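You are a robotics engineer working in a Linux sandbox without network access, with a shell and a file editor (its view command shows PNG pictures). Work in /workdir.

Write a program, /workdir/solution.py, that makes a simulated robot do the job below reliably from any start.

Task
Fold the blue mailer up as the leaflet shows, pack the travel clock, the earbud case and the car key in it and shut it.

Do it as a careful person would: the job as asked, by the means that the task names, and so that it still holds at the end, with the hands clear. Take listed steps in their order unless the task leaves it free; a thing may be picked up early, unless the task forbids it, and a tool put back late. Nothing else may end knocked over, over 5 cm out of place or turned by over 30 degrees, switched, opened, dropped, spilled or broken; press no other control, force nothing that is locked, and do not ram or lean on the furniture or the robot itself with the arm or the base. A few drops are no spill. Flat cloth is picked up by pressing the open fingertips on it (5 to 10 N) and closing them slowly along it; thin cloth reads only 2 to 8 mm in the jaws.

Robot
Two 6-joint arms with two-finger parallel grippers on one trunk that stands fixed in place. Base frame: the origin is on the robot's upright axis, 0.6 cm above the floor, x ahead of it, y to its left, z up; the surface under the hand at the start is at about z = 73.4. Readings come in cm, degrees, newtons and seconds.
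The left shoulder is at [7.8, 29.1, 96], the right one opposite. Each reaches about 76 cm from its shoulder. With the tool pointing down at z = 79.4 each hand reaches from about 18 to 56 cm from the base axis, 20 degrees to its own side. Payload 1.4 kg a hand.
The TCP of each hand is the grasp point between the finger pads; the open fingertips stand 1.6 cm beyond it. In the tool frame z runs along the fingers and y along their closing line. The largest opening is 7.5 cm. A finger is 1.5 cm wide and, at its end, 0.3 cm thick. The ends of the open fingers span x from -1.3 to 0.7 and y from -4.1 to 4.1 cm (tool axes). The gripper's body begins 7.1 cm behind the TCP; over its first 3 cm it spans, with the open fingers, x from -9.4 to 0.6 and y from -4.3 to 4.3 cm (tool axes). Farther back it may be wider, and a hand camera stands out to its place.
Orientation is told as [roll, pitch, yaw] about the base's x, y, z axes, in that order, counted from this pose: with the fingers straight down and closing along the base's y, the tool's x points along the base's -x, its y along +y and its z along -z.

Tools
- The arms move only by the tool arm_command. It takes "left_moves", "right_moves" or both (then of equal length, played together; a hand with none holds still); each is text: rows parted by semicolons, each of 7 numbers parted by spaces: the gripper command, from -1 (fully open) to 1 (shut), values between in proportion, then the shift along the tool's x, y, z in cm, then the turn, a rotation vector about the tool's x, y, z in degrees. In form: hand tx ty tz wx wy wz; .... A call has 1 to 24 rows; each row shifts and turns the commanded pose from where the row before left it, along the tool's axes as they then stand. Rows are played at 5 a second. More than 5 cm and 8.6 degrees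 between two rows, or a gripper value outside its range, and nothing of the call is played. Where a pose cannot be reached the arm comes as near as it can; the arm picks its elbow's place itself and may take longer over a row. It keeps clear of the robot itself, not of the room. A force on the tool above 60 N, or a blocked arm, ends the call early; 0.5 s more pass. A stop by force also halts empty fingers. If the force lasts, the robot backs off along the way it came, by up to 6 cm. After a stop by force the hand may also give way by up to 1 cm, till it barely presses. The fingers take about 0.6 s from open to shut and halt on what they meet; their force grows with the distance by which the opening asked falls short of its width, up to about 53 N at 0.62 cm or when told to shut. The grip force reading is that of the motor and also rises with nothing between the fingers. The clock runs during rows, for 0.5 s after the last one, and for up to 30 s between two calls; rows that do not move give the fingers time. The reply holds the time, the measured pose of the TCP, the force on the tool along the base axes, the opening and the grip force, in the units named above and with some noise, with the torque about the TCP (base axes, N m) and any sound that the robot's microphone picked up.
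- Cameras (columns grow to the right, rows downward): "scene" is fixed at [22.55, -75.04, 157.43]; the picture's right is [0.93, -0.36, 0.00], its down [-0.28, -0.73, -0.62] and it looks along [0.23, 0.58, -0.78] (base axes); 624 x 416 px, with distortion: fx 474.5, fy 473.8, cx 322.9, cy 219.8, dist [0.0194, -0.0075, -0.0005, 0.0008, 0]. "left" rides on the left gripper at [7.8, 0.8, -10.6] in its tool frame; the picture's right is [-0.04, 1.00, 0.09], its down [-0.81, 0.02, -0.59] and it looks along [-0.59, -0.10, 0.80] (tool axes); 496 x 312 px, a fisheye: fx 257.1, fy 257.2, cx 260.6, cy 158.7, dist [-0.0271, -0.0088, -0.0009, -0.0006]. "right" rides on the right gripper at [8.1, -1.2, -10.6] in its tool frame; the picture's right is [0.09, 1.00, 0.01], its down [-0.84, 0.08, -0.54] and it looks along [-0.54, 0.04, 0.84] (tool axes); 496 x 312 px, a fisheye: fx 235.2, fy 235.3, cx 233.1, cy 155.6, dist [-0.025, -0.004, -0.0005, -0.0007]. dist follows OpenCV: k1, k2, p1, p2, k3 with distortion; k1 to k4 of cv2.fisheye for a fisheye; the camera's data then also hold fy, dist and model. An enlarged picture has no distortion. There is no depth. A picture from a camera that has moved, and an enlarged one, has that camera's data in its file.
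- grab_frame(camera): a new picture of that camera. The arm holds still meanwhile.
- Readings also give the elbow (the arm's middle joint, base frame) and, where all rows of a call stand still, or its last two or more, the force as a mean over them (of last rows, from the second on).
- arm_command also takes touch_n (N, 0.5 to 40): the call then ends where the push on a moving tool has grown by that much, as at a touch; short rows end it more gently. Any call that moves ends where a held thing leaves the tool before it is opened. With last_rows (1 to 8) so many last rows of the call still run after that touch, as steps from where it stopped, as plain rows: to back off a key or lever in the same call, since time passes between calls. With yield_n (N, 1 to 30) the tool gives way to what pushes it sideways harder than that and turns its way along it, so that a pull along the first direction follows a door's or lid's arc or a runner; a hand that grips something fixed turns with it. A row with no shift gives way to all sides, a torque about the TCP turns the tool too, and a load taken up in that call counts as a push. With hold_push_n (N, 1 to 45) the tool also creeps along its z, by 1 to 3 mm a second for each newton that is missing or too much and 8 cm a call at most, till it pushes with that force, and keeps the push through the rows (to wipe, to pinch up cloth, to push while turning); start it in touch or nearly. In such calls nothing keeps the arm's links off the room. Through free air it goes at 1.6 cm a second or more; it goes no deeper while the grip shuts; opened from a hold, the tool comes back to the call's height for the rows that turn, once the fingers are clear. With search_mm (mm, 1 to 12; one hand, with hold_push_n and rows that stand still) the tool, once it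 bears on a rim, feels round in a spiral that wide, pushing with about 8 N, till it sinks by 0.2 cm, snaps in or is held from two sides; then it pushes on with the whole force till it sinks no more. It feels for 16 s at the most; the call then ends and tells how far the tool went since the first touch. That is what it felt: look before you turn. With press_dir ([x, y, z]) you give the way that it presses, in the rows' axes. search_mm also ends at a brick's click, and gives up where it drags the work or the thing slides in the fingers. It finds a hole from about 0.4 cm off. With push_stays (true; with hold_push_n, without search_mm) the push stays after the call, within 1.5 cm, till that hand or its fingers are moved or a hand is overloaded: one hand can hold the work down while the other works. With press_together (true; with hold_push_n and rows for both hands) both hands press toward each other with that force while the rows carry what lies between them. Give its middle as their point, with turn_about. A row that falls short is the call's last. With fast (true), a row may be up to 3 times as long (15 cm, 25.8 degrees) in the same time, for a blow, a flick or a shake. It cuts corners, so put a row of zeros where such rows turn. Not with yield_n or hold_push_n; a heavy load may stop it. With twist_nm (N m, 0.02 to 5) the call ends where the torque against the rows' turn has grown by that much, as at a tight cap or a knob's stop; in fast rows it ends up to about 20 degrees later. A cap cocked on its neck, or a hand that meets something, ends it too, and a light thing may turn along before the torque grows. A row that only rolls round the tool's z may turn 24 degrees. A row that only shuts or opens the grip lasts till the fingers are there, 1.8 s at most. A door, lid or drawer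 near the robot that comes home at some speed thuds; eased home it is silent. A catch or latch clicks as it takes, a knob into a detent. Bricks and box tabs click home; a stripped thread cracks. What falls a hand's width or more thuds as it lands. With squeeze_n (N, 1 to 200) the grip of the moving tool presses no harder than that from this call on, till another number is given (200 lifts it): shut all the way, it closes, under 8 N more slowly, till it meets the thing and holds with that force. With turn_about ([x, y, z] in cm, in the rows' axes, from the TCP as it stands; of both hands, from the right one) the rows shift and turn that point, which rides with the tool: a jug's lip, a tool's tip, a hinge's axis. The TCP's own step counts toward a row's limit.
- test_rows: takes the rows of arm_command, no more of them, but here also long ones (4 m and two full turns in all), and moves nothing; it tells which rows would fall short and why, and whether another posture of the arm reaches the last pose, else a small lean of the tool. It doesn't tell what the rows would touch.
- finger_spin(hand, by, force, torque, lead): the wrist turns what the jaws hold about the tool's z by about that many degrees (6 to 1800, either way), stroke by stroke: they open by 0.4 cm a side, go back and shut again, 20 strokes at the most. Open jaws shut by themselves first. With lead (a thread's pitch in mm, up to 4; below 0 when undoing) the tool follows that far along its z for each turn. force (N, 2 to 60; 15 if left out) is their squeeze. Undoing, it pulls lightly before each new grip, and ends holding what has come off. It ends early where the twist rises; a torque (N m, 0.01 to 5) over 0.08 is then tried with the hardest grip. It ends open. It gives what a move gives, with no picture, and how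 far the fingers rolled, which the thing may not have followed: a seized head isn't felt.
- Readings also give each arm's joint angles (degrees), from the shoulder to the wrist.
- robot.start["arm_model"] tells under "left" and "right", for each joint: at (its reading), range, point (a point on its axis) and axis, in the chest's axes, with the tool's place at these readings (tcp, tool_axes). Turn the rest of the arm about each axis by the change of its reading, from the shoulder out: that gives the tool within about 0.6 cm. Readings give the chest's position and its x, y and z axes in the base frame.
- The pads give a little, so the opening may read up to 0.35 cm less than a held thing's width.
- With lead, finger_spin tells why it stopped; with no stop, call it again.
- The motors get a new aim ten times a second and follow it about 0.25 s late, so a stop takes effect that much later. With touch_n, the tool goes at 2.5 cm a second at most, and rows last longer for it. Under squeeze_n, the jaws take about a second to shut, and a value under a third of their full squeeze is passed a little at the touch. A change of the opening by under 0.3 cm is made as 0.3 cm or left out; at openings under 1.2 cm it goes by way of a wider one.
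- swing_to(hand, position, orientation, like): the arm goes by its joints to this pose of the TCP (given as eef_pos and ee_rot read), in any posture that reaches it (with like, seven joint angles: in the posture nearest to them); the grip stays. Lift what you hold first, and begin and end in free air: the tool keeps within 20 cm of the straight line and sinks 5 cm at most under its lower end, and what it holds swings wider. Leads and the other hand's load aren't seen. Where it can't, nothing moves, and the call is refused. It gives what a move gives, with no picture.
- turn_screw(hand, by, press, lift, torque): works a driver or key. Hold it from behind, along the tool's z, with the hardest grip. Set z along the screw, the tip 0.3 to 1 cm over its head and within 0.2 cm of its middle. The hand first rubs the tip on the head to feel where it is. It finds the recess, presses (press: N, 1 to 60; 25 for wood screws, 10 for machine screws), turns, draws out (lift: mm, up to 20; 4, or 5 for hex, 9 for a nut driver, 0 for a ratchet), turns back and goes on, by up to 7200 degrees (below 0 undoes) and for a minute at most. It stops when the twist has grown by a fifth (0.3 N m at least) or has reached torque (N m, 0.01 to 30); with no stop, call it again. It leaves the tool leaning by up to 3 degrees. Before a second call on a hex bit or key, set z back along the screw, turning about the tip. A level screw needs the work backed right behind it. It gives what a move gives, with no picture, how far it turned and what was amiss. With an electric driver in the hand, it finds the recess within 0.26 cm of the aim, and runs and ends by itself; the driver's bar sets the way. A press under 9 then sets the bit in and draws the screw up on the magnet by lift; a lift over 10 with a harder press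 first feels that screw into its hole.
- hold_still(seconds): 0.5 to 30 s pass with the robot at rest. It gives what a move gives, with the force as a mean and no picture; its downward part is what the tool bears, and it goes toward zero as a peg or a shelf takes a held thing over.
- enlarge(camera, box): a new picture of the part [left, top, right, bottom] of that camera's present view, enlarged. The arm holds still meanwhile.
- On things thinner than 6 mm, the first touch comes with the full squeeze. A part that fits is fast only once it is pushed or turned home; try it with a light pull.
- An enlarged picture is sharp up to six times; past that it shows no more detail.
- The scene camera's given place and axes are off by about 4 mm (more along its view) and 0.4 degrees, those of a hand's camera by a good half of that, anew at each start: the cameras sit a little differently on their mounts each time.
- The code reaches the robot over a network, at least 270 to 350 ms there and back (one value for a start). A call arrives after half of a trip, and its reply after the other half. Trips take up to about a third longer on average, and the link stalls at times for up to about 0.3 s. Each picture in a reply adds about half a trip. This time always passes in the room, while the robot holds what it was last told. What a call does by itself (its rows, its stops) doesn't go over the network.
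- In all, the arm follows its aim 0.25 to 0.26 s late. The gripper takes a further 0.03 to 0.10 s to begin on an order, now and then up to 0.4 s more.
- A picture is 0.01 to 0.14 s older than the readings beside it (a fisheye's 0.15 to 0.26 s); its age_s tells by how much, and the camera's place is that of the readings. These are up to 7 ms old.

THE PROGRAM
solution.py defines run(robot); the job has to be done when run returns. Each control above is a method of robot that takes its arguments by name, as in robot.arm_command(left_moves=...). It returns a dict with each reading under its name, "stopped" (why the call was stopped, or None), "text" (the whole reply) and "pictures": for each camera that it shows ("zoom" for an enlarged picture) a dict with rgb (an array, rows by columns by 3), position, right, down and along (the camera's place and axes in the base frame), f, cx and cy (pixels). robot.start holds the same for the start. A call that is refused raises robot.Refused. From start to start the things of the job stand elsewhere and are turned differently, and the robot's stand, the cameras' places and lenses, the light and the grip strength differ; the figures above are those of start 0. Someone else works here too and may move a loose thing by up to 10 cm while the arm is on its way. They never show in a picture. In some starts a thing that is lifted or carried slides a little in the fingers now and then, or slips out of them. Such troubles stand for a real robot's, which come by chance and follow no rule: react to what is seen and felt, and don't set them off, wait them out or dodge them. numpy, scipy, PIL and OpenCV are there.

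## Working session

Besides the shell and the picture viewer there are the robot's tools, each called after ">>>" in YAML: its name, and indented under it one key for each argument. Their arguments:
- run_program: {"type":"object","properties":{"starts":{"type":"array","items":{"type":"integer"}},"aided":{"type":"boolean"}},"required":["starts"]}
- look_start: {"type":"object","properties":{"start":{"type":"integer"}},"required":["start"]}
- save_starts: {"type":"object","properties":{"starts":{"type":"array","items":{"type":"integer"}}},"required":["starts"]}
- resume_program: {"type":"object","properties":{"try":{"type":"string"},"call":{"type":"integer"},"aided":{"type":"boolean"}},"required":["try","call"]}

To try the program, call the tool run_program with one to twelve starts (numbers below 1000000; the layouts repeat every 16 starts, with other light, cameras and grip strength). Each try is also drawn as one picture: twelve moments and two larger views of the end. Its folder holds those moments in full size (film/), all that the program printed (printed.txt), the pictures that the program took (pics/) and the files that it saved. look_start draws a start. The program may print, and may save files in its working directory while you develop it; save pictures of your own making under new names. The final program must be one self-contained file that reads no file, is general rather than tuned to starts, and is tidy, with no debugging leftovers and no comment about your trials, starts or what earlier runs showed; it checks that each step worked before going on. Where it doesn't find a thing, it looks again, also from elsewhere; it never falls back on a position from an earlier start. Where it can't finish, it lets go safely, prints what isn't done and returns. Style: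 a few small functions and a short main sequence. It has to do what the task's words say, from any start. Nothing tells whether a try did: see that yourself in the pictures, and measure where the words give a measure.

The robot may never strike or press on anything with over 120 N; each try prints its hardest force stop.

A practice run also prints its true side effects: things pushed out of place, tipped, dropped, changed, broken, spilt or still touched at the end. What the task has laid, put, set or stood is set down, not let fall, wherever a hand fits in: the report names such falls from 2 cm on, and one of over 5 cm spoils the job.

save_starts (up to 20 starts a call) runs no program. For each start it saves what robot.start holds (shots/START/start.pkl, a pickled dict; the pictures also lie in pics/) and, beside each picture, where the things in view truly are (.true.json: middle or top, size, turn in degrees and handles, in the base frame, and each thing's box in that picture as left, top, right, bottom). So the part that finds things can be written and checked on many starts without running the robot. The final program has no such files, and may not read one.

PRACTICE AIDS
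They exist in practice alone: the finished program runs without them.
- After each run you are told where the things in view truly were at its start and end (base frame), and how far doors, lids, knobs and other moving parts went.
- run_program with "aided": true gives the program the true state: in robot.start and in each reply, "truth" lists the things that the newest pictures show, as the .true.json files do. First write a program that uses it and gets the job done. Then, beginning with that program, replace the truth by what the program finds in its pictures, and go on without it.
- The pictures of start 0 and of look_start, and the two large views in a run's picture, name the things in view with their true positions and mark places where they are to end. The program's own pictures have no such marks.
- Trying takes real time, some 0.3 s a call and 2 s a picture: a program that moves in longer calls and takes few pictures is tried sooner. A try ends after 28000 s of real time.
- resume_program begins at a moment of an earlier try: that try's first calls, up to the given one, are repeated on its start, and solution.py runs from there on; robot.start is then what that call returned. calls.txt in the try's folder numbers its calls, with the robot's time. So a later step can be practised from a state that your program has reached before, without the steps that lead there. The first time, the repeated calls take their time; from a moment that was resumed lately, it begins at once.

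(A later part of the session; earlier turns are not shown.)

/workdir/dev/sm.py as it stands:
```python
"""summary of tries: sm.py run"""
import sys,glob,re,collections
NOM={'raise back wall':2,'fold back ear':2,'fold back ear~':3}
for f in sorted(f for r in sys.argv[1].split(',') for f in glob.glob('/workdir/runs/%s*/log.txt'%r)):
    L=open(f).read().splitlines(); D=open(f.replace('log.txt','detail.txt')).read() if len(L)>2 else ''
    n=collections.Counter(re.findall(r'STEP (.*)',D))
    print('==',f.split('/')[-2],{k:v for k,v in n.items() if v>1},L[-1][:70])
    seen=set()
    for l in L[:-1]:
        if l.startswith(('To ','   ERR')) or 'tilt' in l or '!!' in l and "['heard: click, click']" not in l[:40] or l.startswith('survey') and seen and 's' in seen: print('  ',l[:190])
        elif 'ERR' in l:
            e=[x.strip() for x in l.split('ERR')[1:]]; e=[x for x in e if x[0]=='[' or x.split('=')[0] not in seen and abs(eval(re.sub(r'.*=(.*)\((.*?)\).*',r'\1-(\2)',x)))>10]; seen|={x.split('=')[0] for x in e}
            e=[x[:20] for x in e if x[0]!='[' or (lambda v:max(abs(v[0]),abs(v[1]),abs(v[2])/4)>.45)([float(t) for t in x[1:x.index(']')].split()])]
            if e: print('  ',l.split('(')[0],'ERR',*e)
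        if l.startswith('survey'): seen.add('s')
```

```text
start 31: the program ran to its end; ended at 1718 s after 920 calls; force stops 1, the hardest at 60 N; side effects: none; picture: runs/093_start31/film.png
truly, at the start (base frame, cm): blue mailer middle [30.6, 3.0, 73.8], turned -88.0 degrees; travel clock middle [55.2, -21.8, 74.6], turned -13.0 degrees; blue mailer inside top [31.0, 3.0, 74.0], turned -88.0 degrees; earbud case middle [46.9, 23.8, 74.7], turned -118.0 degrees; car key middle [37.6, 34.8, 74.5], turned 159.0 degrees; blue mailer right outer wall middle [31.0, -10.0, 73.8], turned to -0.0 degrees (shut 90.0, open 0.0); blue mailer left wall top middle [30.1, 19.5, 73.8], turned to 0.0 degrees (shut 90.0, open 0.0); blue mailer left inner wall middle [30.0, 22.9, 73.8], turned to 0.0 degrees (shut 90.0, open 0.0); blue mailer right wall top middle [31.1, -13.5, 73.8], turned to 0.0 degrees (shut 90.0, open 0.0); blue mailer left outer wall middle [30.2, 16.0, 73.8], turned to -0.0 degrees (shut 90.0, open 0.0); blue mailer left back ear middle [39.1, 15.4, 73.8], turned to 0.0 degrees (shut 90.0, open 0.0); blue mailer right back ear middle [39.9, -8.9, 73.8], turned to 0.0 degrees (shut 90.0, open 0.0); blue mailer right inner wall middle [31.2, -16.9, 73.8], turned to 0.0 degrees (shut 90.0, open 0.0); blue mailer right front ear middle [22.0, -9.4, 73.8], turned to -0.0 degrees (shut 90.0, open 0.0); blue mailer left front ear middle [21.3, 14.8, 73.8], turned to -0.0 degrees (shut 90.0, open 0.0); blue mailer back wall middle [39.6, 3.3, 73.8], turned to -0.0 degrees (shut 90.0, open 0.0)
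truly, at the end (base frame, cm): blue mailer right wall top middle [40.0, -9.2, 80.2], turned to 81.0 degrees (shut 90.0, open 0.0); blue mailer left wall top middle [39.4, 9.8, 80.2], turned to 76.2 degrees (shut 90.0, open 0.0); blue mailer right outer wall middle [40.0, -9.6, 77.0], turned to 89.6 degrees (shut 90.0, open 0.0); blue mailer right lid wing middle [40.0, -8.3, 77.6], turned to 91.8 degrees (shut 90.0, open 0.0); blue mailer right inner wall middle [40.0, -8.9, 77.1], turned to 98.3 degrees (shut 90.0, open 0.0); blue mailer left outer wall middle [39.4, 10.1, 77.0], turned to 89.7 degrees (shut 90.0, open 0.0); blue mailer left inner wall middle [39.4, 9.4, 77.2], turned to 102.9 degrees (shut 90.0, open 0.0); blue mailer lid middle [39.7, 0.3, 79.9], turned to 91.1 degrees (shut 90.0, open 0.0); blue mailer front wall middle [33.7, 0.1, 76.9], turned to 89.2 degrees (shut 90.0, open 0.0); blue mailer back wall middle [45.5, 0.5, 77.0], turned to 91.2 degrees (shut 90.0, open 0.0)
truly, parts that move: blue mailer right outer wall turns from 90 (shut) to 0 (open) degrees: -0 at the start, -0.2 to 90.4 on the way, 89.6 at the end; blue mailer left wall top turns from 90 (shut) to 0 (open) degrees: 0 at the start, -2.3 to 80.6 on the way, 76.2 at the end; blue mailer left inner wall turns from 90 (shut) to 0 (open) degrees: 0 at the start, 0 to 126.2 on the way, 102.9 at the end; blue mailer right wall top turns from 90 (shut) to 0 (open) degrees: 0 at the start, -1.9 to 87.7 on the way, 81 at the end; blue mailer left outer wall turns from 90 (shut) to 0 (open) degrees: -0 at the start, -0 to 90.5 on the way, 89.7 at the end; blue mailer left back ear turns from 90 (shut) to 0 (open) degrees: 0 at the start, -78.9 to 161.6 on the way, 89.6 at the end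; blue mailer right back ear turns from 90 (shut) to 0 (open) degrees: 0 at the start, -78.9 to 166.2 on the way, 89.5 at the end; blue mailer right inner wall turns from 90 (shut) to 0 (open) degrees: 0 at the start, 0 to 109.3 on the way, 98.3 at the end
The mailer is folded, packed and shut.

start 18: the program ran to its end; ended at 1540 s after 794 calls; force stops 0; side effects: none; picture: runs/093_start18/film.png
truly, at the start (base frame, cm): blue mailer middle [41.0, -8.5, 74.6], turned 156.0 degrees; travel clock middle [41.0, 29.2, 75.3], turned 43.0 degrees; blue mailer inside top [40.8, -8.8, 74.7], turned 156.0 degrees; earbud case middle [32.4, -47.2, 75.4], turned -59.0 degrees; car key middle [48.2, 14.0, 75.3], turned 43.0 degrees; blue mailer right front ear middle [33.6, 4.6, 74.6], turned to -0.0 degrees (shut 90.0, open 0.0); blue mailer right inner wall middle [22.8, -0.3, 74.6], turned to 0.0 degrees (shut 90.0, open 0.0); blue mailer right wall top middle [25.9, -1.7, 74.6], turned to 0.0 degrees (shut 90.0, open 0.0); blue mailer right outer wall middle [29.1, -3.1, 74.6], turned to -0.0 degrees (shut 90.0, open 0.0); blue mailer right back ear middle [26.2, -11.6, 74.6], turned to 0.0 degrees (shut 90.0, open 0.0); blue mailer back wall middle [37.2, -16.7, 74.6], turned to -0.0 degrees (shut 90.0, open 0.0); blue mailer front wall middle [44.7, -0.3, 74.6], turned to 0.0 degrees (shut 90.0, open 0.0); blue mailer right lid wing middle [23.5, -20.4, 74.6], turned to 0.0 degrees (shut 90.0, open 0.0); blue mailer lid middle [33.6, -24.8, 74.6], turned to -0.0 degrees (shut 90.0, open 0.0); blue mailer tuck flap middle [30.1, -32.6, 74.6], turned to -0.0 degrees (shut 90.0, open 0.0); blue mailer left back ear middle [48.3, -21.6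, 74.6], turned to 0.0 degrees (shut 90.0, open 0.0)
truly, at the end (base frame, cm): blue mailer middle [35.0, 1.8, 74.6], turned -95.0 degrees; blue mailer left wall top middle [35.9, 11.3, 80.9], turned to 80.1 degrees (shut 90.0, open 0.0); blue mailer right wall top middle [34.2, -7.7, 80.9], turned to 81.8 degrees (shut 90.0, open 0.0); blue mailer left front ear middle [32.6, 11.6, 77.6], turned to 89.5 degrees (shut 90.0, open 0.0); blue mailer left outer wall middle [35.9, 11.6, 77.7], turned to 89.6 degrees (shut 90.0, open 0.0); blue mailer left inner wall middle [35.9, 10.9, 77.9], turned to 99.2 degrees (shut 90.0, open 0.0); blue mailer right outer wall middle [34.1, -8.0, 77.7], turned to 89.6 degrees (shut 90.0, open 0.0); blue mailer right lid wing middle [34.3, -6.7, 78.3], turned to 92.8 degrees (shut 90.0, open 0.0); blue mailer right inner wall middle [34.2, -7.3, 77.9], turned to 97.5 degrees (shut 90.0, open 0.0); blue mailer lid middle [35.0, 1.8, 80.6], turned to 91.1 degrees (shut 90.0, open 0.0); blue mailer front wall middle [29.1, 2.4, 77.7], turned to 89.2 degrees (shut 90.0, open 0.0); blue mailer tuck flap middle [29.4, 2.3, 77.6], turned to 88.5 degrees (shut 90.0, open 0.0)
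truly, parts that move: blue mailer right front ear turns from 90 (shut) to 0 (open) degrees: -0 at the start, -0 to 164 on the way, 89.5 at the end; blue mailer right inner wall turns from 90 (shut) to 0 (open) degrees: 0 at the start, 0 to 108.7 on the way, 97.5 at the end; blue mailer right wall top turns from 90 (shut) to 0 (open) degrees: 0 at the start, 0 to 87.6 on the way, 81.8 at the end; blue mailer right outer wall turns from 90 (shut) to 0 (open) degrees: -0 at the start, -0 to 90.3 on the way, 89.6 at the end; blue mailer right back ear turns from 90 (shut) to 0 (open) degrees: 0 at the start, -78.9 to 164.3 on the way, 89.5 at the end; blue mailer back wall turns from 90 (shut) to 0 (open) degrees: -0 at the start, -0 to 161.6 on the way, 91.2 at the end; blue mailer front wall turns from 90 (shut) to 0 (open) degrees: 0 at the start, 0 to 91.2 on the way, 89.2 at the end; blue mailer right lid wing turns from 90 (shut) to 0 (open) degrees: 0 at the start, 0 to 172 on the way, 92.8 at the end
The mailer is folded, packed and shut.

start 20: the program ran to its end; ended at 1552 s after 824 calls; force stops 0; side effects: none; picture: runs/093_start20/film.png
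truly, at the start (base frame, cm): blue mailer middle [35.0, -4.7, 74.8], turned -98.0 degrees; travel clock middle [38.6, -32.9, 75.5], turned 42.0 degrees; blue mailer inside top [35.4, -4.7, 74.9], turned -98.0 degrees; earbud case middle [41.7, 24.9, 75.7], turned -108.0 degrees; car key middle [32.5, 30.9, 75.5], turned 95.0 degrees; blue mailer right outer wall middle [33.2, -17.6, 74.8], turned to -0.0 degrees (shut 90.0, open 0.0); blue mailer right wall top middle [32.8, -21.0, 74.8], turned to 0.0 degrees (shut 90.0, open 0.0); blue mailer right back ear middle [42.2, -17.9, 74.8], turned to 0.0 degrees (shut 90.0, open 0.0); blue mailer right inner wall middle [32.3, -24.4, 74.8], turned to 0.0 degrees (shut 90.0, open 0.0); blue mailer right front ear middle [24.5, -15.5, 74.8], turned to -0.0 degrees (shut 90.0, open 0.0); blue mailer back wall middle [44.0, -5.9, 74.8], turned to -0.0 degrees (shut 90.0, open 0.0); blue mailer left front ear middle [27.8, 8.5, 74.8], turned to -0.0 degrees (shut 90.0, open 0.0); blue mailer left inner wall middle [37.7, 15.1, 74.8], turned to 0.0 degrees (shut 90.0, open 0.0); blue mailer left wall top middle [37.2, 11.7, 74.8], turned to 0.0 degrees (shut 90.0, open 0.0); blue mailer right lid wing middle [51.3, -18.0, 74.8], turned to 0.0 degrees (shut 90.0, open 0.0); blue mailer front wall middle [26.0, -3.5, 74.8], turned to 0.0 degrees (shut 90.0, open 0.0)
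truly, at the end (base frame, cm): blue mailer middle [35.8, 2.1, 74.8], turned -95.0 degrees; blue mailer left wall top middle [36.5, 11.5, 81.1], turned to 81.6 degrees (shut 90.0, open 0.0); blue mailer right wall top middle [35.0, -7.4, 81.2], turned to 76.3 degrees (shut 90.0, open 0.0); blue mailer left front ear middle [33.2, 11.8, 77.8], turned to 89.5 degrees (shut 90.0, open 0.0); blue mailer left lid wing middle [36.5, 10.6, 78.5], turned to 92.1 degrees (shut 90.0, open 0.0); blue mailer left outer wall middle [36.5, 11.9, 77.9], turned to 89.6 degrees (shut 90.0, open 0.0); blue mailer left inner wall middle [36.5, 11.2, 78.1], turned to 97.7 degrees (shut 90.0, open 0.0); blue mailer right outer wall middle [35.0, -7.8, 77.9], turned to 89.7 degrees (shut 90.0, open 0.0); blue mailer right inner wall middle [35.0, -7.1, 78.1], turned to 102.8 degrees (shut 90.0, open 0.0); blue mailer right lid wing middle [35.1, -6.5, 78.5], turned to 92.4 degrees (shut 90.0, open 0.0); blue mailer lid middle [35.8, 2.1, 80.8], turned to 91.1 degrees (shut 90.0, open 0.0); blue mailer front wall middle [29.8, 2.5, 77.9], turned to 89.2 degrees (shut 90.0, open 0.0); blue mailer tuck flap middle [30.1, 2.5, 77.8], turned to 88.5 degrees (shut 90.0, open 0.0); blue mailer back wall middle [41.6, 1.6, 77.9], turned to 91.2 degrees (shut 90.0, open 0.0)
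truly, parts that move: blue mailer right outer wall turns from 90 (shut) to 0 (open) degrees: -0 at the start, -0.1 to 90.1 on the way, 89.7 at the end; blue mailer right wall top turns from 90 (shut) to 0 (open) degrees: 0 at the start, -1.3 to 80.2 on the way, 76.3 at the end; blue mailer right back ear turns from 90 (shut) to 0 (open) degrees: 0 at the start, -78.9 to 162.3 on the way, 89.5 at the end; blue mailer right inner wall turns from 90 (shut) to 0 (open) degrees: 0 at the start, -0.1 to 111.5 on the way, 102.8 at the end; blue mailer right front ear turns from 90 (shut) to 0 (open) degrees: -0 at the start, -0 to 164.5 on the way, 89.5 at the end; blue mailer back wall turns from 90 (shut) to 0 (open) degrees: -0 at the start, -0 to 162.8 on the way, 91.2 at the end; blue mailer left front ear turns from 90 (shut) to 0 (open) degrees: -0 at the start, -0 to 164.5 on the way, 89.5 at the end; blue mailer left inner wall turns from 90 (shut) to 0 (open) degrees: 0 at the start, 0 to 99.2 on the way, 97.7 at the end
The mailer is folded, packed and shut.

start 22: the program ran to its end; ended at 792 s after 441 calls; force stops 0; side effects: none; picture: runs/093_start22/film.png
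truly, at the start (base frame, cm): blue mailer middle [27.8, -13.5, 74.3], turned -83.0 degrees; travel clock middle [50.8, -32.3, 75.2], turned 165.0 degrees; blue mailer inside top [28.2, -13.4, 74.5], turned -83.0 degrees; earbud case middle [56.5, 26.9, 75.3], turned -12.0 degrees; car key middle [28.6, 15.7, 75.0], turned 151.0 degrees; blue mailer left inner wall middle [25.3, 6.3, 74.3], turned to 0.0 degrees (shut 90.0, open 0.0); blue mailer left wall top middle [25.7, 2.9, 74.3], turned to 0.0 degrees (shut 90.0, open 0.0); blue mailer left back ear middle [35.1, -0.3, 74.3], turned to 0.0 degrees (shut 90.0, open 0.0); blue mailer left outer wall middle [26.2, -0.6, 74.3], turned to -0.0 degrees (shut 90.0, open 0.0); blue mailer left lid wing middle [44.3, -0.3, 74.3], turned to 0.0 degrees (shut 90.0, open 0.0); blue mailer back wall middle [36.8, -12.3, 74.3], turned to -0.0 degrees (shut 90.0, open 0.0); blue mailer left front ear middle [17.4, -2.6, 74.3], turned to -0.0 degrees (shut 90.0, open 0.0); blue mailer right outer wall middle [29.4, -26.4, 74.3], turned to -0.0 degrees (shut 90.0, open 0.0); blue mailer front wall middle [18.8, -14.6, 74.3], turned to 0.0 degrees (shut 90.0, open 0.0); blue mailer right back ear middle [38.2, -24.4, 74.3], turned to 0.0 degrees (shut 90.0, open 0.0); blue mailer right wall top middle [29.9, -29.8, 74.3], turned to 0.0 degrees (shut 90.0, open 0.0)
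truly, at the end (base frame, cm): blue mailer middle [47.0, 10.0, 74.4], turned 130.0 degrees; travel clock middle [36.0, -55.9, 75.2], turned 54.0 degrees; blue mailer inside top [46.7, 9.7, 74.5], turned 130.0 degrees; earbud case middle [57.3, 28.3, 75.3], turned -20.0 degrees; car key middle [38.5, 41.9, 75.0], turned 110.0 degrees; blue mailer right inner wall middle [34.1, 25.1, 74.4], turned to 0.4 degrees (shut 90.0, open 0.0); blue mailer right back ear middle [32.4, 13.4, 74.4], turned to 0.4 degrees (shut 90.0, open 0.0); blue mailer right wall top middle [36.4, 22.5, 74.4], turned to 0.2 degrees (shut 90.0, open 0.0); blue mailer right outer wall middle [38.6, 19.9, 74.4], turned to 0.0 degrees (shut 90.0, open 0.0); blue mailer right lid wing middle [26.2, 6.7, 74.4], turned to 0.2 degrees (shut 90.0, open 0.0); blue mailer tuck flap middle [26.9, -7.2, 74.4], turned to 0.3 degrees (shut 90.0, open 0.0); blue mailer left lid wing middle [40.5, -10.1, 74.4], turned to 0.2 degrees (shut 90.0, open 0.0); blue mailer right front ear middle [46.0, 25.0, 74.4], turned to 0.0 degrees (shut 90.0, open 0.0); blue mailer lid middle [33.4, -1.7, 74.4], turned to 0.0 degrees (shut 90.0, open 0.0); blue mailer back wall middle [40.1, 4.1, 74.4], turned to -0.0 degrees (shut 90.0, open 0.0); blue mailer left back ear middle [48.1, -5.1, 74.4], turned to 0.1 degrees (shut 90.0, open 0.0)
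truly, parts that move: blue mailer left inner wall turns from 90 (shut) to 0 (open) degrees: 0 at the start, 0 to 0.1 on the way, 0 at the end; blue mailer left wall top turns from 90 (shut) to 0 (open) degrees: 0 at the start, -0.1 to 0.1 on the way, -0 at the end; blue mailer left back ear turns from 90 (shut) to 0 (open) degrees: 0 at the start, 0 to 0.1 on the way, 0.1 at the end; blue mailer left outer wall turns from 90 (shut) to 0 (open) degrees: -0 at the start, -0 to -0 on the way, 0 at the end; blue mailer left lid wing turns from 90 (shut) to 0 (open) degrees: 0 at the start, -0.1 to 0.5 on the way, 0.2 at the end; blue mailer back wall turns from 90 (shut) to 0 (open) degrees: -0 at the start, -0 to -0 on the way, -0 at the end; blue mailer left front ear turns from 90 (shut) to 0 (open) degrees: -0 at the start, -0 to 0.2 on the way, 0.2 at the end; blue mailer right outer wall turns from 90 (shut) to 0 (open) degrees: -0 at the start, -0 to 0.1 on the way, 0 at the end
Stopped: could not lift the front wall. Not done: raise the front and back walls; fold the ears in; lock the side walls; pack the three things; shut the lid.

start 26: the program ran to its end; ended at 1426 s after 747 calls; force stops 0; side effects: none; picture: runs/093_start26/film.png
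truly, at the start (base frame, cm): blue mailer middle [33.4, -5.0, 73.8], turned -154.0 degrees; travel clock middle [43.1, 26.6, 74.6], turned -70.0 degrees; blue mailer inside top [33.6, -5.3, 73.9], turned -154.0 degrees; earbud case middle [24.6, -55.1, 74.6], turned -145.0 degrees; car key middle [26.9, 30.9, 74.5], turned -154.0 degrees; blue mailer right lid wing middle [31.5, -26.0, 73.8], turned to 0.0 degrees (shut 90.0, open 0.0); blue mailer lid middle [41.4, -21.1, 73.8], turned to -0.0 degrees (shut 90.0, open 0.0); blue mailer front wall middle [29.4, 3.1, 73.8], turned to 0.0 degrees (shut 90.0, open 0.0); blue mailer left front ear middle [40.3, 8.4, 73.8], turned to -0.0 degrees (shut 90.0, open 0.0); blue mailer back wall middle [37.5, -13.1, 73.8], turned to -0.0 degrees (shut 90.0, open 0.0); blue mailer right back ear middle [26.5, -18.4, 73.8], turned to 0.0 degrees (shut 90.0, open 0.0); blue mailer tuck flap middle [45.2, -28.7, 73.8], turned to -0.0 degrees (shut 90.0, open 0.0); blue mailer left outer wall middle [45.1, 0.8, 73.8], turned to -0.0 degrees (shut 90.0, open 0.0); blue mailer left lid wing middle [51.3, -16.2, 73.8], turned to 0.0 degrees (shut 90.0, open 0.0); blue mailer right front ear middle [18.6, -2.4, 73.8], turned to -0.0 degrees (shut 90.0, open 0.0); blue mailer left wall top middle [48.2, 2.3, 73.8], turned to 0.0 degrees (shut 90.0, open 0.0)
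truly, at the end (base frame, cm): blue mailer middle [40.2, -1.3, 73.8], turned -91.0 degrees; blue mailer right wall top middle [40.0, -10.8, 80.2], turned to 77.2 degrees (shut 90.0, open 0.0); blue mailer left wall top middle [40.4, 8.2, 80.1], turned to 80.5 degrees (shut 90.0, open 0.0); blue mailer right outer wall middle [40.0, -11.1, 77.0], turned to 89.7 degrees (shut 90.0, open 0.0); blue mailer right inner wall middle [40.0, -10.4, 77.1], turned to 102.0 degrees (shut 90.0, open 0.0); blue mailer left outer wall middle [40.4, 8.6, 77.0], turned to 89.6 degrees (shut 90.0, open 0.0); blue mailer left lid wing middle [40.4, 7.3, 77.5], turned to 92.8 degrees (shut 90.0, open 0.0); blue mailer left inner wall middle [40.3, 7.9, 77.1], turned to 98.8 degrees (shut 90.0, open 0.0); blue mailer lid middle [40.2, -1.3, 79.8], turned to 91.2 degrees (shut 90.0, open 0.0); blue mailer front wall middle [34.2, -1.2, 76.9], turned to 89.3 degrees (shut 90.0, open 0.0); blue mailer tuck flap middle [34.5, -1.2, 76.8], turned to 88.4 degrees (shut 90.0, open 0.0); blue mailer back wall middle [46.0, -1.4, 76.9], turned to 91.1 degrees (shut 90.0, open 0.0)
truly, parts that move: blue mailer right lid wing turns from 90 (shut) to 0 (open) degrees: 0 at the start, 0 to 172 on the way, 92.2 at the end; blue mailer lid turns from 90 (shut) to 0 (open) degrees: -0 at the start, -35 to 91.2 on the way, 91.2 at the end; blue mailer front wall turns from 90 (shut) to 0 (open) degrees: 0 at the start, 0 to 91.2 on the way, 89.3 at the end; blue mailer left front ear turns from 90 (shut) to 0 (open) degrees: -0 at the start, -0 to 167.5 on the way, 89.5 at the end; blue mailer back wall turns from 90 (shut) to 0 (open) degrees: -0 at the start, -0 to 162.6 on the way, 91.1 at the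 end; blue mailer right back ear turns from 90 (shut) to 0 (open) degrees: 0 at the start, -78.9 to 165.2 on the way, 89.5 at the end; blue mailer tuck flap turns from 90 (shut) to 0 (open) degrees: -0 at the start, -40.8 to 114.9 on the way, 88.4 at the end; blue mailer left outer wall turns from 90 (shut) to 0 (open) degrees: -0 at the start, -0 to 90.4 on the way, 89.6 at the end
The mailer is folded, packed and shut.

start 21: the program ran to its end; ended at 1551 s after 812 calls; force stops 0; side effects: none; picture: runs/093_start21/film.png
truly, at the start (base frame, cm): blue mailer middle [40.4, 3.4, 74.9], turned 67.0 degrees; travel clock middle [33.0, 50.4, 75.6], turned -67.0 degrees; blue mailer inside top [40.1, 3.5, 75.0], turned 67.0 degrees; earbud case middle [56.9, -20.5, 75.8], turned -88.0 degrees; car key middle [33.3, 37.8, 75.6], turned 10.0 degrees; blue mailer right lid wing middle [28.0, 20.5, 74.9], turned to 0.0 degrees (shut 90.0, open 0.0); blue mailer right back ear middle [36.9, 18.0, 74.9], turned to 0.0 degrees (shut 90.0, open 0.0); blue mailer right inner wall middle [48.1, 21.8, 74.9], turned to 0.0 degrees (shut 90.0, open 0.0); blue mailer right wall top middle [46.8, 18.6, 74.9], turned to 0.0 degrees (shut 90.0, open 0.0); blue mailer right outer wall middle [45.4, 15.4, 74.9], turned to -0.0 degrees (shut 90.0, open 0.0); blue mailer lid middle [23.9, 10.3, 74.9], turned to -0.0 degrees (shut 90.0, open 0.0); blue mailer back wall middle [32.1, 6.9, 74.9], turned to -0.0 degrees (shut 90.0, open 0.0); blue mailer tuck flap middle [16.0, 13.5, 74.9], turned to -0.0 degrees (shut 90.0, open 0.0); blue mailer left inner wall middle [32.8, -15.0, 74.9], turned to 0.0 degrees (shut 90.0, open 0.0); blue mailer right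 front ear middle [53.3, 11.1, 74.9], turned to -0.0 degrees (shut 90.0, open 0.0); blue mailer left wall top middle [34.1, -11.8, 74.9], turned to 0.0 degrees (shut 90.0, open 0.0)
truly, at the end (base frame, cm): blue mailer middle [39.6, 0.0, 74.9], turned -87.0 degrees; travel clock middle [39.8, -0.6, 75.9], turned -178.0 degrees; blue mailer right wall top middle [40.0, -9.5, 81.2], turned to 80.7 degrees (shut 90.0, open 0.0); blue mailer left wall top middle [39.1, 9.6, 81.2], turned to 82.1 degrees (shut 90.0, open 0.0); blue mailer right lid wing middle [39.8, -8.6, 79.3], turned to 92.5 degrees (shut 90.0, open 0.0); blue mailer left lid wing middle [39.0, 8.6, 79.3], turned to 92.6 degrees (shut 90.0, open 0.0); blue mailer right outer wall middle [40.0, -9.8, 78.1], turned to 89.6 degrees (shut 90.0, open 0.0); blue mailer right inner wall middle [40.0, -9.1, 78.2], turned to 98.5 degrees (shut 90.0, open 0.0); blue mailer left outer wall middle [39.1, 9.9, 78.1], turned to 89.6 degrees (shut 90.0, open 0.0); blue mailer left inner wall middle [39.2, 9.2, 78.2], turned to 97.1 degrees (shut 90.0, open 0.0); blue mailer lid middle [39.7, 0.0, 81.6], turned to 84.7 degrees (shut 90.0, open 0.0); blue mailer tuck flap middle [34.0, -0.2, 79.3], turned to 94.4 degrees (shut 90.0, open 0.0); blue mailer front wall middle [33.7, -0.2, 78.0], turned to 89.4 degrees (shut 90.0, open 0.0); blue mailer back wall middle [45.4, 0.3, 78.1], turned to 90.8 degrees (shut 90.0, open 0.0)
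truly, parts that move: blue mailer right lid wing turns from 90 (shut) to 0 (open) degrees: 0 at the start, 0 to 172 on the way, 92.5 at the end; blue mailer right back ear turns from 90 (shut) to 0 (open) degrees: 0 at the start, -78.9 to 167.7 on the way, 89.5 at the end; blue mailer right inner wall turns from 90 (shut) to 0 (open) degrees: 0 at the start, -0.1 to 98.9 on the way, 98.5 at the end; blue mailer right wall top turns from 90 (shut) to 0 (open) degrees: 0 at the start, 0 to 98.9 on the way, 80.7 at the end; blue mailer right outer wall turns from 90 (shut) to 0 (open) degrees: -0 at the start, -0.2 to 90.4 on the way, 89.6 at the end; blue mailer lid turns from 90 (shut) to 0 (open) degrees: -0 at the start, -31.6 to 91.5 on the way, 84.7 at the end; blue mailer back wall turns from 90 (shut) to 0 (open) degrees: -0 at the start, -0 to 162.6 on the way, 90.8 at the end; blue mailer tuck flap turns from 90 (shut) to 0 (open) degrees: -0 at the start, -49.7 to 124.5 on the way, 94.4 at the end
The mailer is folded, packed and shut.

start 28: the program ran to its end; ended at 1533 s after 793 calls; force stops 1, the hardest at 60 N; side effects: none; picture: runs/093_start28/film.png
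truly, at the start (base frame, cm): blue mailer middle [32.7, -16.3, 73.8], turned -70.0 degrees; travel clock middle [51.1, 13.7, 74.6], turned 74.0 degrees; blue mailer inside top [33.1, -16.1, 74.0], turned -70.0 degrees; earbud case middle [36.9, 17.1, 74.7], turned 121.0 degrees; car key middle [32.8, -40.7, 74.5], turned 161.0 degrees; blue mailer left inner wall middle [25.8, 2.4, 73.8], turned to 0.0 degrees (shut 90.0, open 0.0); blue mailer left wall top middle [27.0, -0.8, 73.8], turned to 0.0 degrees (shut 90.0, open 0.0); blue mailer right outer wall middle [37.3, -28.4, 73.8], turned to -0.0 degrees (shut 90.0, open 0.0); blue mailer right wall top middle [38.5, -31.7, 73.8], turned to 0.0 degrees (shut 90.0, open 0.0); blue mailer left outer wall middle [28.2, -4.1, 73.8], turned to -0.0 degrees (shut 90.0, open 0.0); blue mailer right inner wall middle [39.7, -34.9, 73.8], turned to 0.0 degrees (shut 90.0, open 0.0); blue mailer right front ear middle [28.6, -30.7, 73.8], turned to -0.0 degrees (shut 90.0, open 0.0); blue mailer right back ear middle [45.3, -24.5, 73.8], turned to 0.0 degrees (shut 90.0, open 0.0); blue mailer left back ear middle [36.9, -1.8, 73.8], turned to 0.0 degrees (shut 90.0, open 0.0); blue mailer left front ear middle [20.2, -8.0, 73.8], turned to -0.0 degrees (shut 90.0, open 0.0); blue mailer front wall middle [24.3, -19.4, 73.8], turned to 0.0 degrees (shut 90.0, open 0.0)
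truly, at the end (base frame, cm): blue mailer middle [40.6, -0.1, 73.8], turned -86.0 degrees; blue mailer left wall top middle [39.9, 9.4, 80.2], turned to 81.9 degrees (shut 90.0, open 0.0); blue mailer right wall top middle [41.2, -9.6, 80.2], turned to 81.2 degrees (shut 90.0, open 0.0); blue mailer left outer wall middle [39.9, 9.8, 77.0], turned to 89.6 degrees (shut 90.0, open 0.0); blue mailer right outer wall middle [41.2, -9.9, 77.0], turned to 89.6 degrees (shut 90.0, open 0.0); blue mailer left inner wall middle [40.0, 9.1, 77.1], turned to 97.4 degrees (shut 90.0, open 0.0); blue mailer right lid wing middle [41.2, -8.6, 77.6], turned to 92.7 degrees (shut 90.0, open 0.0); blue mailer right inner wall middle [41.2, -9.2, 77.1], turned to 98.1 degrees (shut 90.0, open 0.0); blue mailer front wall middle [34.6, -0.4, 77.0], turned to 89.2 degrees (shut 90.0, open 0.0); blue mailer lid middle [40.6, -0.1, 79.9], turned to 91.1 degrees (shut 90.0, open 0.0); blue mailer back wall middle [46.4, 0.3, 77.0], turned to 91.2 degrees (shut 90.0, open 0.0)
truly, parts that move: blue mailer left inner wall turns from 90 (shut) to 0 (open) degrees: 0 at the start, -0.1 to 109.2 on the way, 97.4 at the end; blue mailer left wall top turns from 90 (shut) to 0 (open) degrees: 0 at the start, -0.4 to 96.2 on the way, 81.9 at the end; blue mailer right outer wall turns from 90 (shut) to 0 (open) degrees: -0 at the start, -0 to 90.4 on the way, 89.6 at the end; blue mailer right wall top turns from 90 (shut) to 0 (open) degrees: 0 at the start, 0 to 99.6 on the way, 81.2 at the end; blue mailer left outer wall turns from 90 (shut) to 0 (open) degrees: -0 at the start, -0 to 90.4 on the way, 89.6 at the end; blue mailer right inner wall turns from 90 (shut) to 0 (open) degrees: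 0 at the start, 0 to 109.4 on the way, 98.1 at the end; blue mailer right front ear turns from 90 (shut) to 0 (open) degrees: -0 at the start, -0 to 165 on the way, 89.5 at the end; blue mailer right back ear turns from 90 (shut) to 0 (open) degrees: 0 at the start, -78.9 to 168.8 on the way, 89.5 at the end
The mailer is folded, packed and shut.

start 16: the program ran to its end; ended at 1464 s after 738 calls; force stops 0; side effects: none; picture: runs/093_start16/film.png
truly, at the start (base frame, cm): blue mailer middle [46.4, -9.7, 73.6], turned -19.0 degrees; travel clock middle [44.8, -46.6, 74.3], turned -26.0 degrees; blue mailer inside top [46.5, -9.3, 73.7], turned -19.0 degrees; earbud case middle [61.3, 28.1, 74.4], turned 6.0 degrees; car key middle [39.0, 36.4, 74.3], turned -29.0 degrees; blue mailer left lid wing middle [41.9, 10.9, 73.6], turned to 0.0 degrees (shut 90.0, open 0.0); blue mailer left back ear middle [37.9, 2.7, 73.6], turned to 0.0 degrees (shut 90.0, open 0.0); blue mailer left inner wall middle [27.6, -3.2, 73.6], turned to 0.0 degrees (shut 90.0, open 0.0); blue mailer left wall top middle [30.8, -4.3, 73.6], turned to -0.0 degrees (shut 90.0, open 0.0); blue mailer left outer wall middle [34.1, -5.4, 73.6], turned to -0.0 degrees (shut 90.0, open 0.0); blue mailer lid middle [52.3, 7.3, 73.6], turned to -0.0 degrees (shut 90.0, open 0.0); blue mailer back wall middle [49.4, -1.1, 73.6], turned to -0.0 degrees (shut 90.0, open 0.0); blue mailer tuck flap middle [55.0, 15.3, 73.6], turned to -0.0 degrees (shut 90.0, open 0.0); blue mailer left front ear middle [32.0, -14.1, 73.6], turned to -0.0 degrees (shut 90.0, open 0.0); blue mailer front wall middle [43.4, -18.2, 73.6], turned to 0.0 degrees (shut 90.0, open 0.0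); blue mailer right lid wing middle [62.7, 3.7, 73.6], turned to 0.0 degrees (shut 90.0, open 0.0)
truly, at the end (base frame, cm): blue mailer right wall top middle [37.4, -15.9, 79.9], turned to 81.9 degrees (shut 90.0, open 0.0); blue mailer right lid wing middle [37.3, -15.0, 77.3], turned to 92.2 degrees (shut 90.0, open 0.0); blue mailer right inner wall middle [37.3, -15.5, 76.9], turned to 97.4 degrees (shut 90.0, open 0.0); blue mailer right outer wall middle [37.4, -16.2, 76.8], turned to 89.6 degrees (shut 90.0, open 0.0); blue mailer lid middle [36.1, -6.5, 79.6], turned to 91.1 degrees (shut 90.0, open 0.0); blue mailer front wall middle [30.2, -7.3, 76.7], turned to 89.2 degrees (shut 90.0, open 0.0); blue mailer tuck flap middle [30.5, -7.3, 76.6], turned to 88.5 degrees (shut 90.0, open 0.0); blue mailer left wall top middle [34.8, 2.9, 80.0], turned to 78.8 degrees (shut 90.0, open 0.0); blue mailer back wall middle [41.8, -5.7, 76.7], turned to 91.2 degrees (shut 90.0, open 0.0); blue mailer left outer wall middle [34.7, 3.3, 76.8], turned to 89.7 degrees (shut 90.0, open 0.0); blue mailer left inner wall middle [34.8, 2.6, 76.9], turned to 100.5 degrees (shut 90.0, open 0.0)
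truly, parts that move: blue mailer left lid wing turns from 90 (shut) to 0 (open) degrees: 0 at the start, 0 to 172 on the way, 91.8 at the end; blue mailer left back ear turns from 90 (shut) to 0 (open) degrees: 0 at the start, -78.9 to 166.3 on the way, 89.5 at the end; blue mailer left inner wall turns from 90 (shut) to 0 (open) degrees: 0 at the start, -0.1 to 111.2 on the way, 100.5 at the end; blue mailer left wall top turns from 90 (shut) to 0 (open) degrees: -0 at the start, -0.1 to 80.4 on the way, 78.8 at the end; blue mailer left outer wall turns from 90 (shut) to 0 (open) degrees: -0 at the start, -0 to 90.4 on the way, 89.7 at the end; blue mailer lid turns from 90 (shut) to 0 (open) degrees: -0 at the start, -35.2 to 91.1 on the way, 91.1 at the end; blue mailer back wall turns from 90 (shut) to 0 (open) degrees: -0 at the start, -0 to 162.6 on the way, 91.2 at the end; blue mailer tuck flap turns from 90 (shut) to 0 (open) degrees: -0 at the start, -38.1 to 130.1 on the way, 88.5 at the end
The mailer is folded, packed and shut.

start 23: the program ran to its end; ended at 1482 s after 787 calls; force stops 0; side effects: none; picture: runs/093_start23/film.png
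truly, at the start (base frame, cm): blue mailer middle [46.9, -29.9, 74.8], turned -45.0 degrees; travel clock middle [53.5, -2.4, 75.6], turned 61.0 degrees; blue mailer inside top [47.2, -29.6, 75.0], turned -45.0 degrees; earbud case middle [51.2, 7.0, 75.8], turned 103.0 degrees; car key middle [37.8, -56.0, 75.5], turned -100.0 degrees; blue mailer left front ear middle [32.1, -27.6, 74.8], turned to -0.0 degrees (shut 90.0, open 0.0); blue mailer front wall middle [40.6, -36.3, 74.8], turned to 0.0 degrees (shut 90.0, open 0.0); blue mailer left outer wall middle [37.7, -20.7, 74.8], turned to -0.0 degrees (shut 90.0, open 0.0); blue mailer left wall top middle [35.2, -18.2, 74.8], turned to -0.0 degrees (shut 90.0, open 0.0); blue mailer left inner wall middle [32.8, -15.8, 74.8], turned to 0.0 degrees (shut 90.0, open 0.0); blue mailer right front ear middle [49.2, -44.7, 74.8], turned to -0.0 degrees (shut 90.0, open 0.0); blue mailer left back ear middle [44.6, -15.0, 74.8], turned to 0.0 degrees (shut 90.0, open 0.0); blue mailer right outer wall middle [56.2, -39.0, 74.8], turned to -0.0 degrees (shut 90.0, open 0.0); blue mailer back wall middle [53.3, -23.4, 74.8], turned to -0.0 degrees (shut 90.0, open 0.0); blue mailer right wall top middle [58.6, -41.5, 74.8], turned to 0.0 degrees (shut 90.0, open 0.0); blue mailer right inner wall middle [61.1, -43.9, 74.8], turned to 0.0 degrees (shut 90.0, open 0.0)
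truly, at the end (base frame, cm): blue mailer left wall top middle [41.0, 9.6, 81.2], turned to 77.5 degrees (shut 90.0, open 0.0); blue mailer right wall top middle [41.3, -9.5, 81.2], turned to 81.8 degrees (shut 90.0, open 0.0); blue mailer right front ear middle [37.9, -9.5, 77.9], turned to 89.5 degrees (shut 90.0, open 0.0); blue mailer right outer wall middle [41.3, -9.8, 78.0], turned to 89.6 degrees (shut 90.0, open 0.0); blue mailer left outer wall middle [41.0, 9.9, 78.0], turned to 89.7 degrees (shut 90.0, open 0.0); blue mailer left lid wing middle [41.1, 8.7, 78.6], turned to 92.0 degrees (shut 90.0, open 0.0); blue mailer right lid wing middle [41.3, -8.6, 78.6], turned to 92.0 degrees (shut 90.0, open 0.0); blue mailer left inner wall middle [41.0, 9.2, 78.2], turned to 101.7 degrees (shut 90.0, open 0.0); blue mailer right inner wall middle [41.3, -9.1, 78.1], turned to 97.4 degrees (shut 90.0, open 0.0); blue mailer lid middle [41.1, 0.1, 80.9], turned to 91.1 degrees (shut 90.0, open 0.0); blue mailer front wall middle [35.2, 0.0, 78.0], turned to 89.2 degrees (shut 90.0, open 0.0); blue mailer tuck flap middle [35.5, 0.0, 77.9], turned to 88.5 degrees (shut 90.0, open 0.0); blue mailer back wall middle [47.0, 0.1, 78.0], turned to 91.2 degrees (shut 90.0, open 0.0)
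truly, parts that move: blue mailer left front ear turns from 90 (shut) to 0 (open) degrees: -0 at the start, -0.1 to 163.9 on the way, 89.5 at the end; blue mailer front wall turns from 90 (shut) to 0 (open) degrees: 0 at the start, -0.1 to 91.2 on the way, 89.2 at the end; blue mailer left outer wall turns from 90 (shut) to 0 (open) degrees: -0 at the start, -1.2 to 90.2 on the way, 89.7 at the end; blue mailer left wall top turns from 90 (shut) to 0 (open) degrees: -0 at the start, -2 to 80.8 on the way, 77.5 at the end; blue mailer left inner wall turns from 90 (shut) to 0 (open) degrees: 0 at the start, 0 to 111 on the way, 101.7 at the end; blue mailer right front ear turns from 90 (shut) to 0 (open) degrees: -0 at the start, -0.1 to 165.5 on the way, 89.5 at the end; blue mailer left back ear turns from 90 (shut) to 0 (open) degrees: 0 at the start, -78.9 to 164.8 on the way, 89.5 at the end; blue mailer right outer wall turns from 90 (shut) to 0 (open) degrees: -0 at the start, -0 to 90.4 on the way, 89.6 at the end
The mailer is folded, packed and shut.
```

```bash
cd /workdir/dev; R=$(ls ../runs | tail -1 | cut -c1-3); python3 sm.py $R | grep -v "held thing left"; grep -h "^shut lid" ../runs/${R}*/log.txt | grep "lid=[5-9][0-9]" | cut -c1-90
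```

```text
== 093_start16 {'slide blank into reach': 2, 'pack earbud case': 2, 'shut lid': 2} The mailer is folded, packed and shut.
   To pack the earbud case: the earbud case lay too far out to take
      ERR earbud case [-0.3  0.5] -2
      ERR earbud case [-0.3  0.5] -2
== 093_start18 {'slide blank into reach~': 3, 'lock side wall~': 2, 'shut lid~': 2} The mailer is folded, packed and shut.
   To lock the side wall: the side wall is not in the jaws
      !! #567 stopped in row 11 (right hand): the force on the tool changed by as much as was asked; the commanded []
      ERR car key [-0.6 -0. ] 0
      ERR car key [-0.6 -0. ] 0
== 093_start19 {'slide blank into reach': 2, 'shut lid': 2} The mailer is folded, packed and shut.
== 093_start20 {'slide blank into reach~': 5, 'pack car key~': 2, 'shut lid~': 2} The mailer is folded, packed and shut.
      ERR car key [-0.5  0.2] 0
      ERR car key [-0.5  0.2] 0
== 093_start21 {'slide blank into reach': 7, 'lift front wall': 2, 'shut lid': 2} The mailer is folded, packed and shut.
== 093_start22 {'move travel clock out ': 3, 'slide blank into reach': 8, 'lift front wall': 4} Stopped: could not lift the front wall. Not done: raise the front and 
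      ERR travel clock [8.7 2. ] -5
   To move the travel clock out of the way: the travel clock is not in the jaws
      ERR travel clock [8.7 2. ] -5
   survey #221 0.0 case(56 27)  key(38 42) lock(42 -35)
   To move the travel clock out of the way: the travel clock has moved
   slide blank into reach   #282  ERR [ -10.     7.5 -125. w-=125(0) o+=82(0) be+=116(0) w+=125(0)
   slide blank into reach   #296  ERR [ -10.5    5.3 -130. fe+=107(0)
   slide blank into reach   #310  ERR [ -11.7    0.3 -130. lid=-12(0)
   slide blank into reach   #324  ERR [ -11.7   -2.2 -132. o-=12(0) B=12(0)
   slide blank into reach   #338  ERR [ -10.3   -6.5 -132.
   slide blank into reach   #352  ERR [  -7.9   -9.5 -131.
   slide blank into reach   #366  ERR [  -7.6  -10.2 -133.
   lift front wall   #385  ERR [  -7.4  -10.3 -133.
   lift front wall   #404  ERR [  -7.3  -10.3 -133.
   lift front wall   #423  ERR [  -7.2  -10.6 -133.
   lift front wall   #441  ERR [  -7.3  -10.3 -133.
== 093_start23 {'move earbud case out o': 2, 'slide blank into reach': 5} The mailer is folded, packed and shut.
      ERR earbud case [-1.6 -0. ] 72
   To move the earbud case out of the way: the earbud case has moved
   raise back wall   #321  ERR flap=9(-7)
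      ERR earbud case [0.3 0.6] 0
      ERR earbud case [0.3 0.6] 0
   shut lid   #787  ERR w-=108(92)
== 093_start24 {'slide blank into reach~': 3, 'pack earbud case~': 2} The mailer is folded, packed and shut.
      ERR car key [ 0.6 -0.4] 2
      ERR car key [ 0.6 -0.4] 2
      !! #568 stopped in row 11 (right hand): the force on the tool changed by as much as was asked; the commanded []
== 093_start26 {'slide blank into reach~': 2, 'pack earbud case~': 2} The mailer is folded, packed and shut.
   raise back wall~   #241  ERR w+=16(0) flap=17(-4) w-=14(0)
   fold back ear~   #301  ERR be+=-31(-43)
== 093_start28 {'slide blank into reach': 4, 'crease back wall': 2} The mailer is folded, packed and shut.
      ERR travel clock [-0.6  0.6] 0
      ERR travel clock [0.2 0.6] -2
   raise back wall   #310  ERR B=48(60) w+=17(0) w-=15(0) flap=16(-5)
      !! #316 stopped in row 5 (right hand): the force on the tool passed its limit at 60 N (the readings are from []
   To crease the back wall: stopped in row 5 (right hand): the force on the tool passed its limit at 60 N (the readings are from after the stop); the commanded pose is now the measured one
      !! #319  ['left hand out of reach, approached as far as the arm can: row 17 (row 17: joint 4 at its end (1 is at the shoulder); short by 0.8 cm and 2.0 degrees)']
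      ERR car key [-0.5  0.1] 1
      ERR car key [-0.5  0.1] 1
== 093_start30 {'slide blank into reach': 2} The mailer is folded, packed and shut.
   raise back wall   #262  ERR w-=16(0) flap=16(-5) B=48(59) w+=16(0)
      ERR car key [ 0.2 -0.6] -2
      ERR car key [ 0.2 -0.6] -2
== 093_start31 {'slide blank into reach': 5, 'crease back wall': 2, 'lock side wall~': 2, 'pack travel clock': 3} The mailer is folded, packed and shut.
   raise back wall   #325  ERR w-=14(1) w+=14(1) flap=17(2)
      !! #331 stopped in row 5 (right hand): the force on the tool passed its limit at 60 N (the readings are from []
   To crease the back wall: stopped in row 5 (right hand): the force on the tool passed its limit at 60 N (the readings are from after the stop); the commanded pose is now the measured one
      !! #334  ['left hand out of reach, approached as far as the arm can: row 20 (row 20: joint 4 at its end (1 is at the shoulder); short by 1.5 cm and 5.0 degrees)']
   fold back ear~   #435  ERR be-=-54(-42)
      !! #516  ["left hand out of reach, approached as far as the arm can: row 1 (row 1: the arm can't take that pose from this posture; short by 0.0 cm and 3.0 degrees)"]
   To lock the side wall: the arm fell short
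      ERR car key [-0.5  0.1] 1
      ERR car key [-0.5  0.1] 1
      ERR travel clock [ 0.  -0.5] -1
      ERR travel clock [-2.6  7.4] 5
   To pack the travel clock: the travel clock is not in the jaws
      ERR travel clock [-2.6  7.4] 5
   survey #745 0.0 case(40 4)  key(40 -4) lock(40 -44)
   To pack the travel clock: the travel clock has moved
shut lid   #738 (36.0 -7.2 -82) flap=88 lid=91
shut lid~   #794 (35.1 1.6 -95) flap=88 lid=91
shut lid   #792 (35.9 -4.5 -84) flap=88 lid=91 ERR w-=100(92)
shut lid~   #824 (35.6 1.9 -94) flap=88 lid=91
shut lid   #793 (39.7 -0.0 -87) flap=98 lid=80 ERR flap=89(98)
shut lid   #812 (39.7 0.2 -87) flap=94 lid=85 ERR w+=100(92)
shut lid   #787 (41.1 0.4 -89) flap=88 lid=91 ERR w-=108(92)
shut lid~   #744 (38.5 -0.3 -92) flap=96 lid=83 ERR w-=100(92) ERR flap=88(96)
shut lid~   #747 (40.3 -1.0 -91) flap=88 lid=91
shut lid   #793 (41.4 -0.2 -87) flap=88 lid=91 ERR w-=104(92)
shut lid   #729 (40.7 -0.1 -89) flap=88 lid=91 ERR w-=102(92)
shut lid   #920 (40.4 0.0 -88) flap=88 lid=91
```

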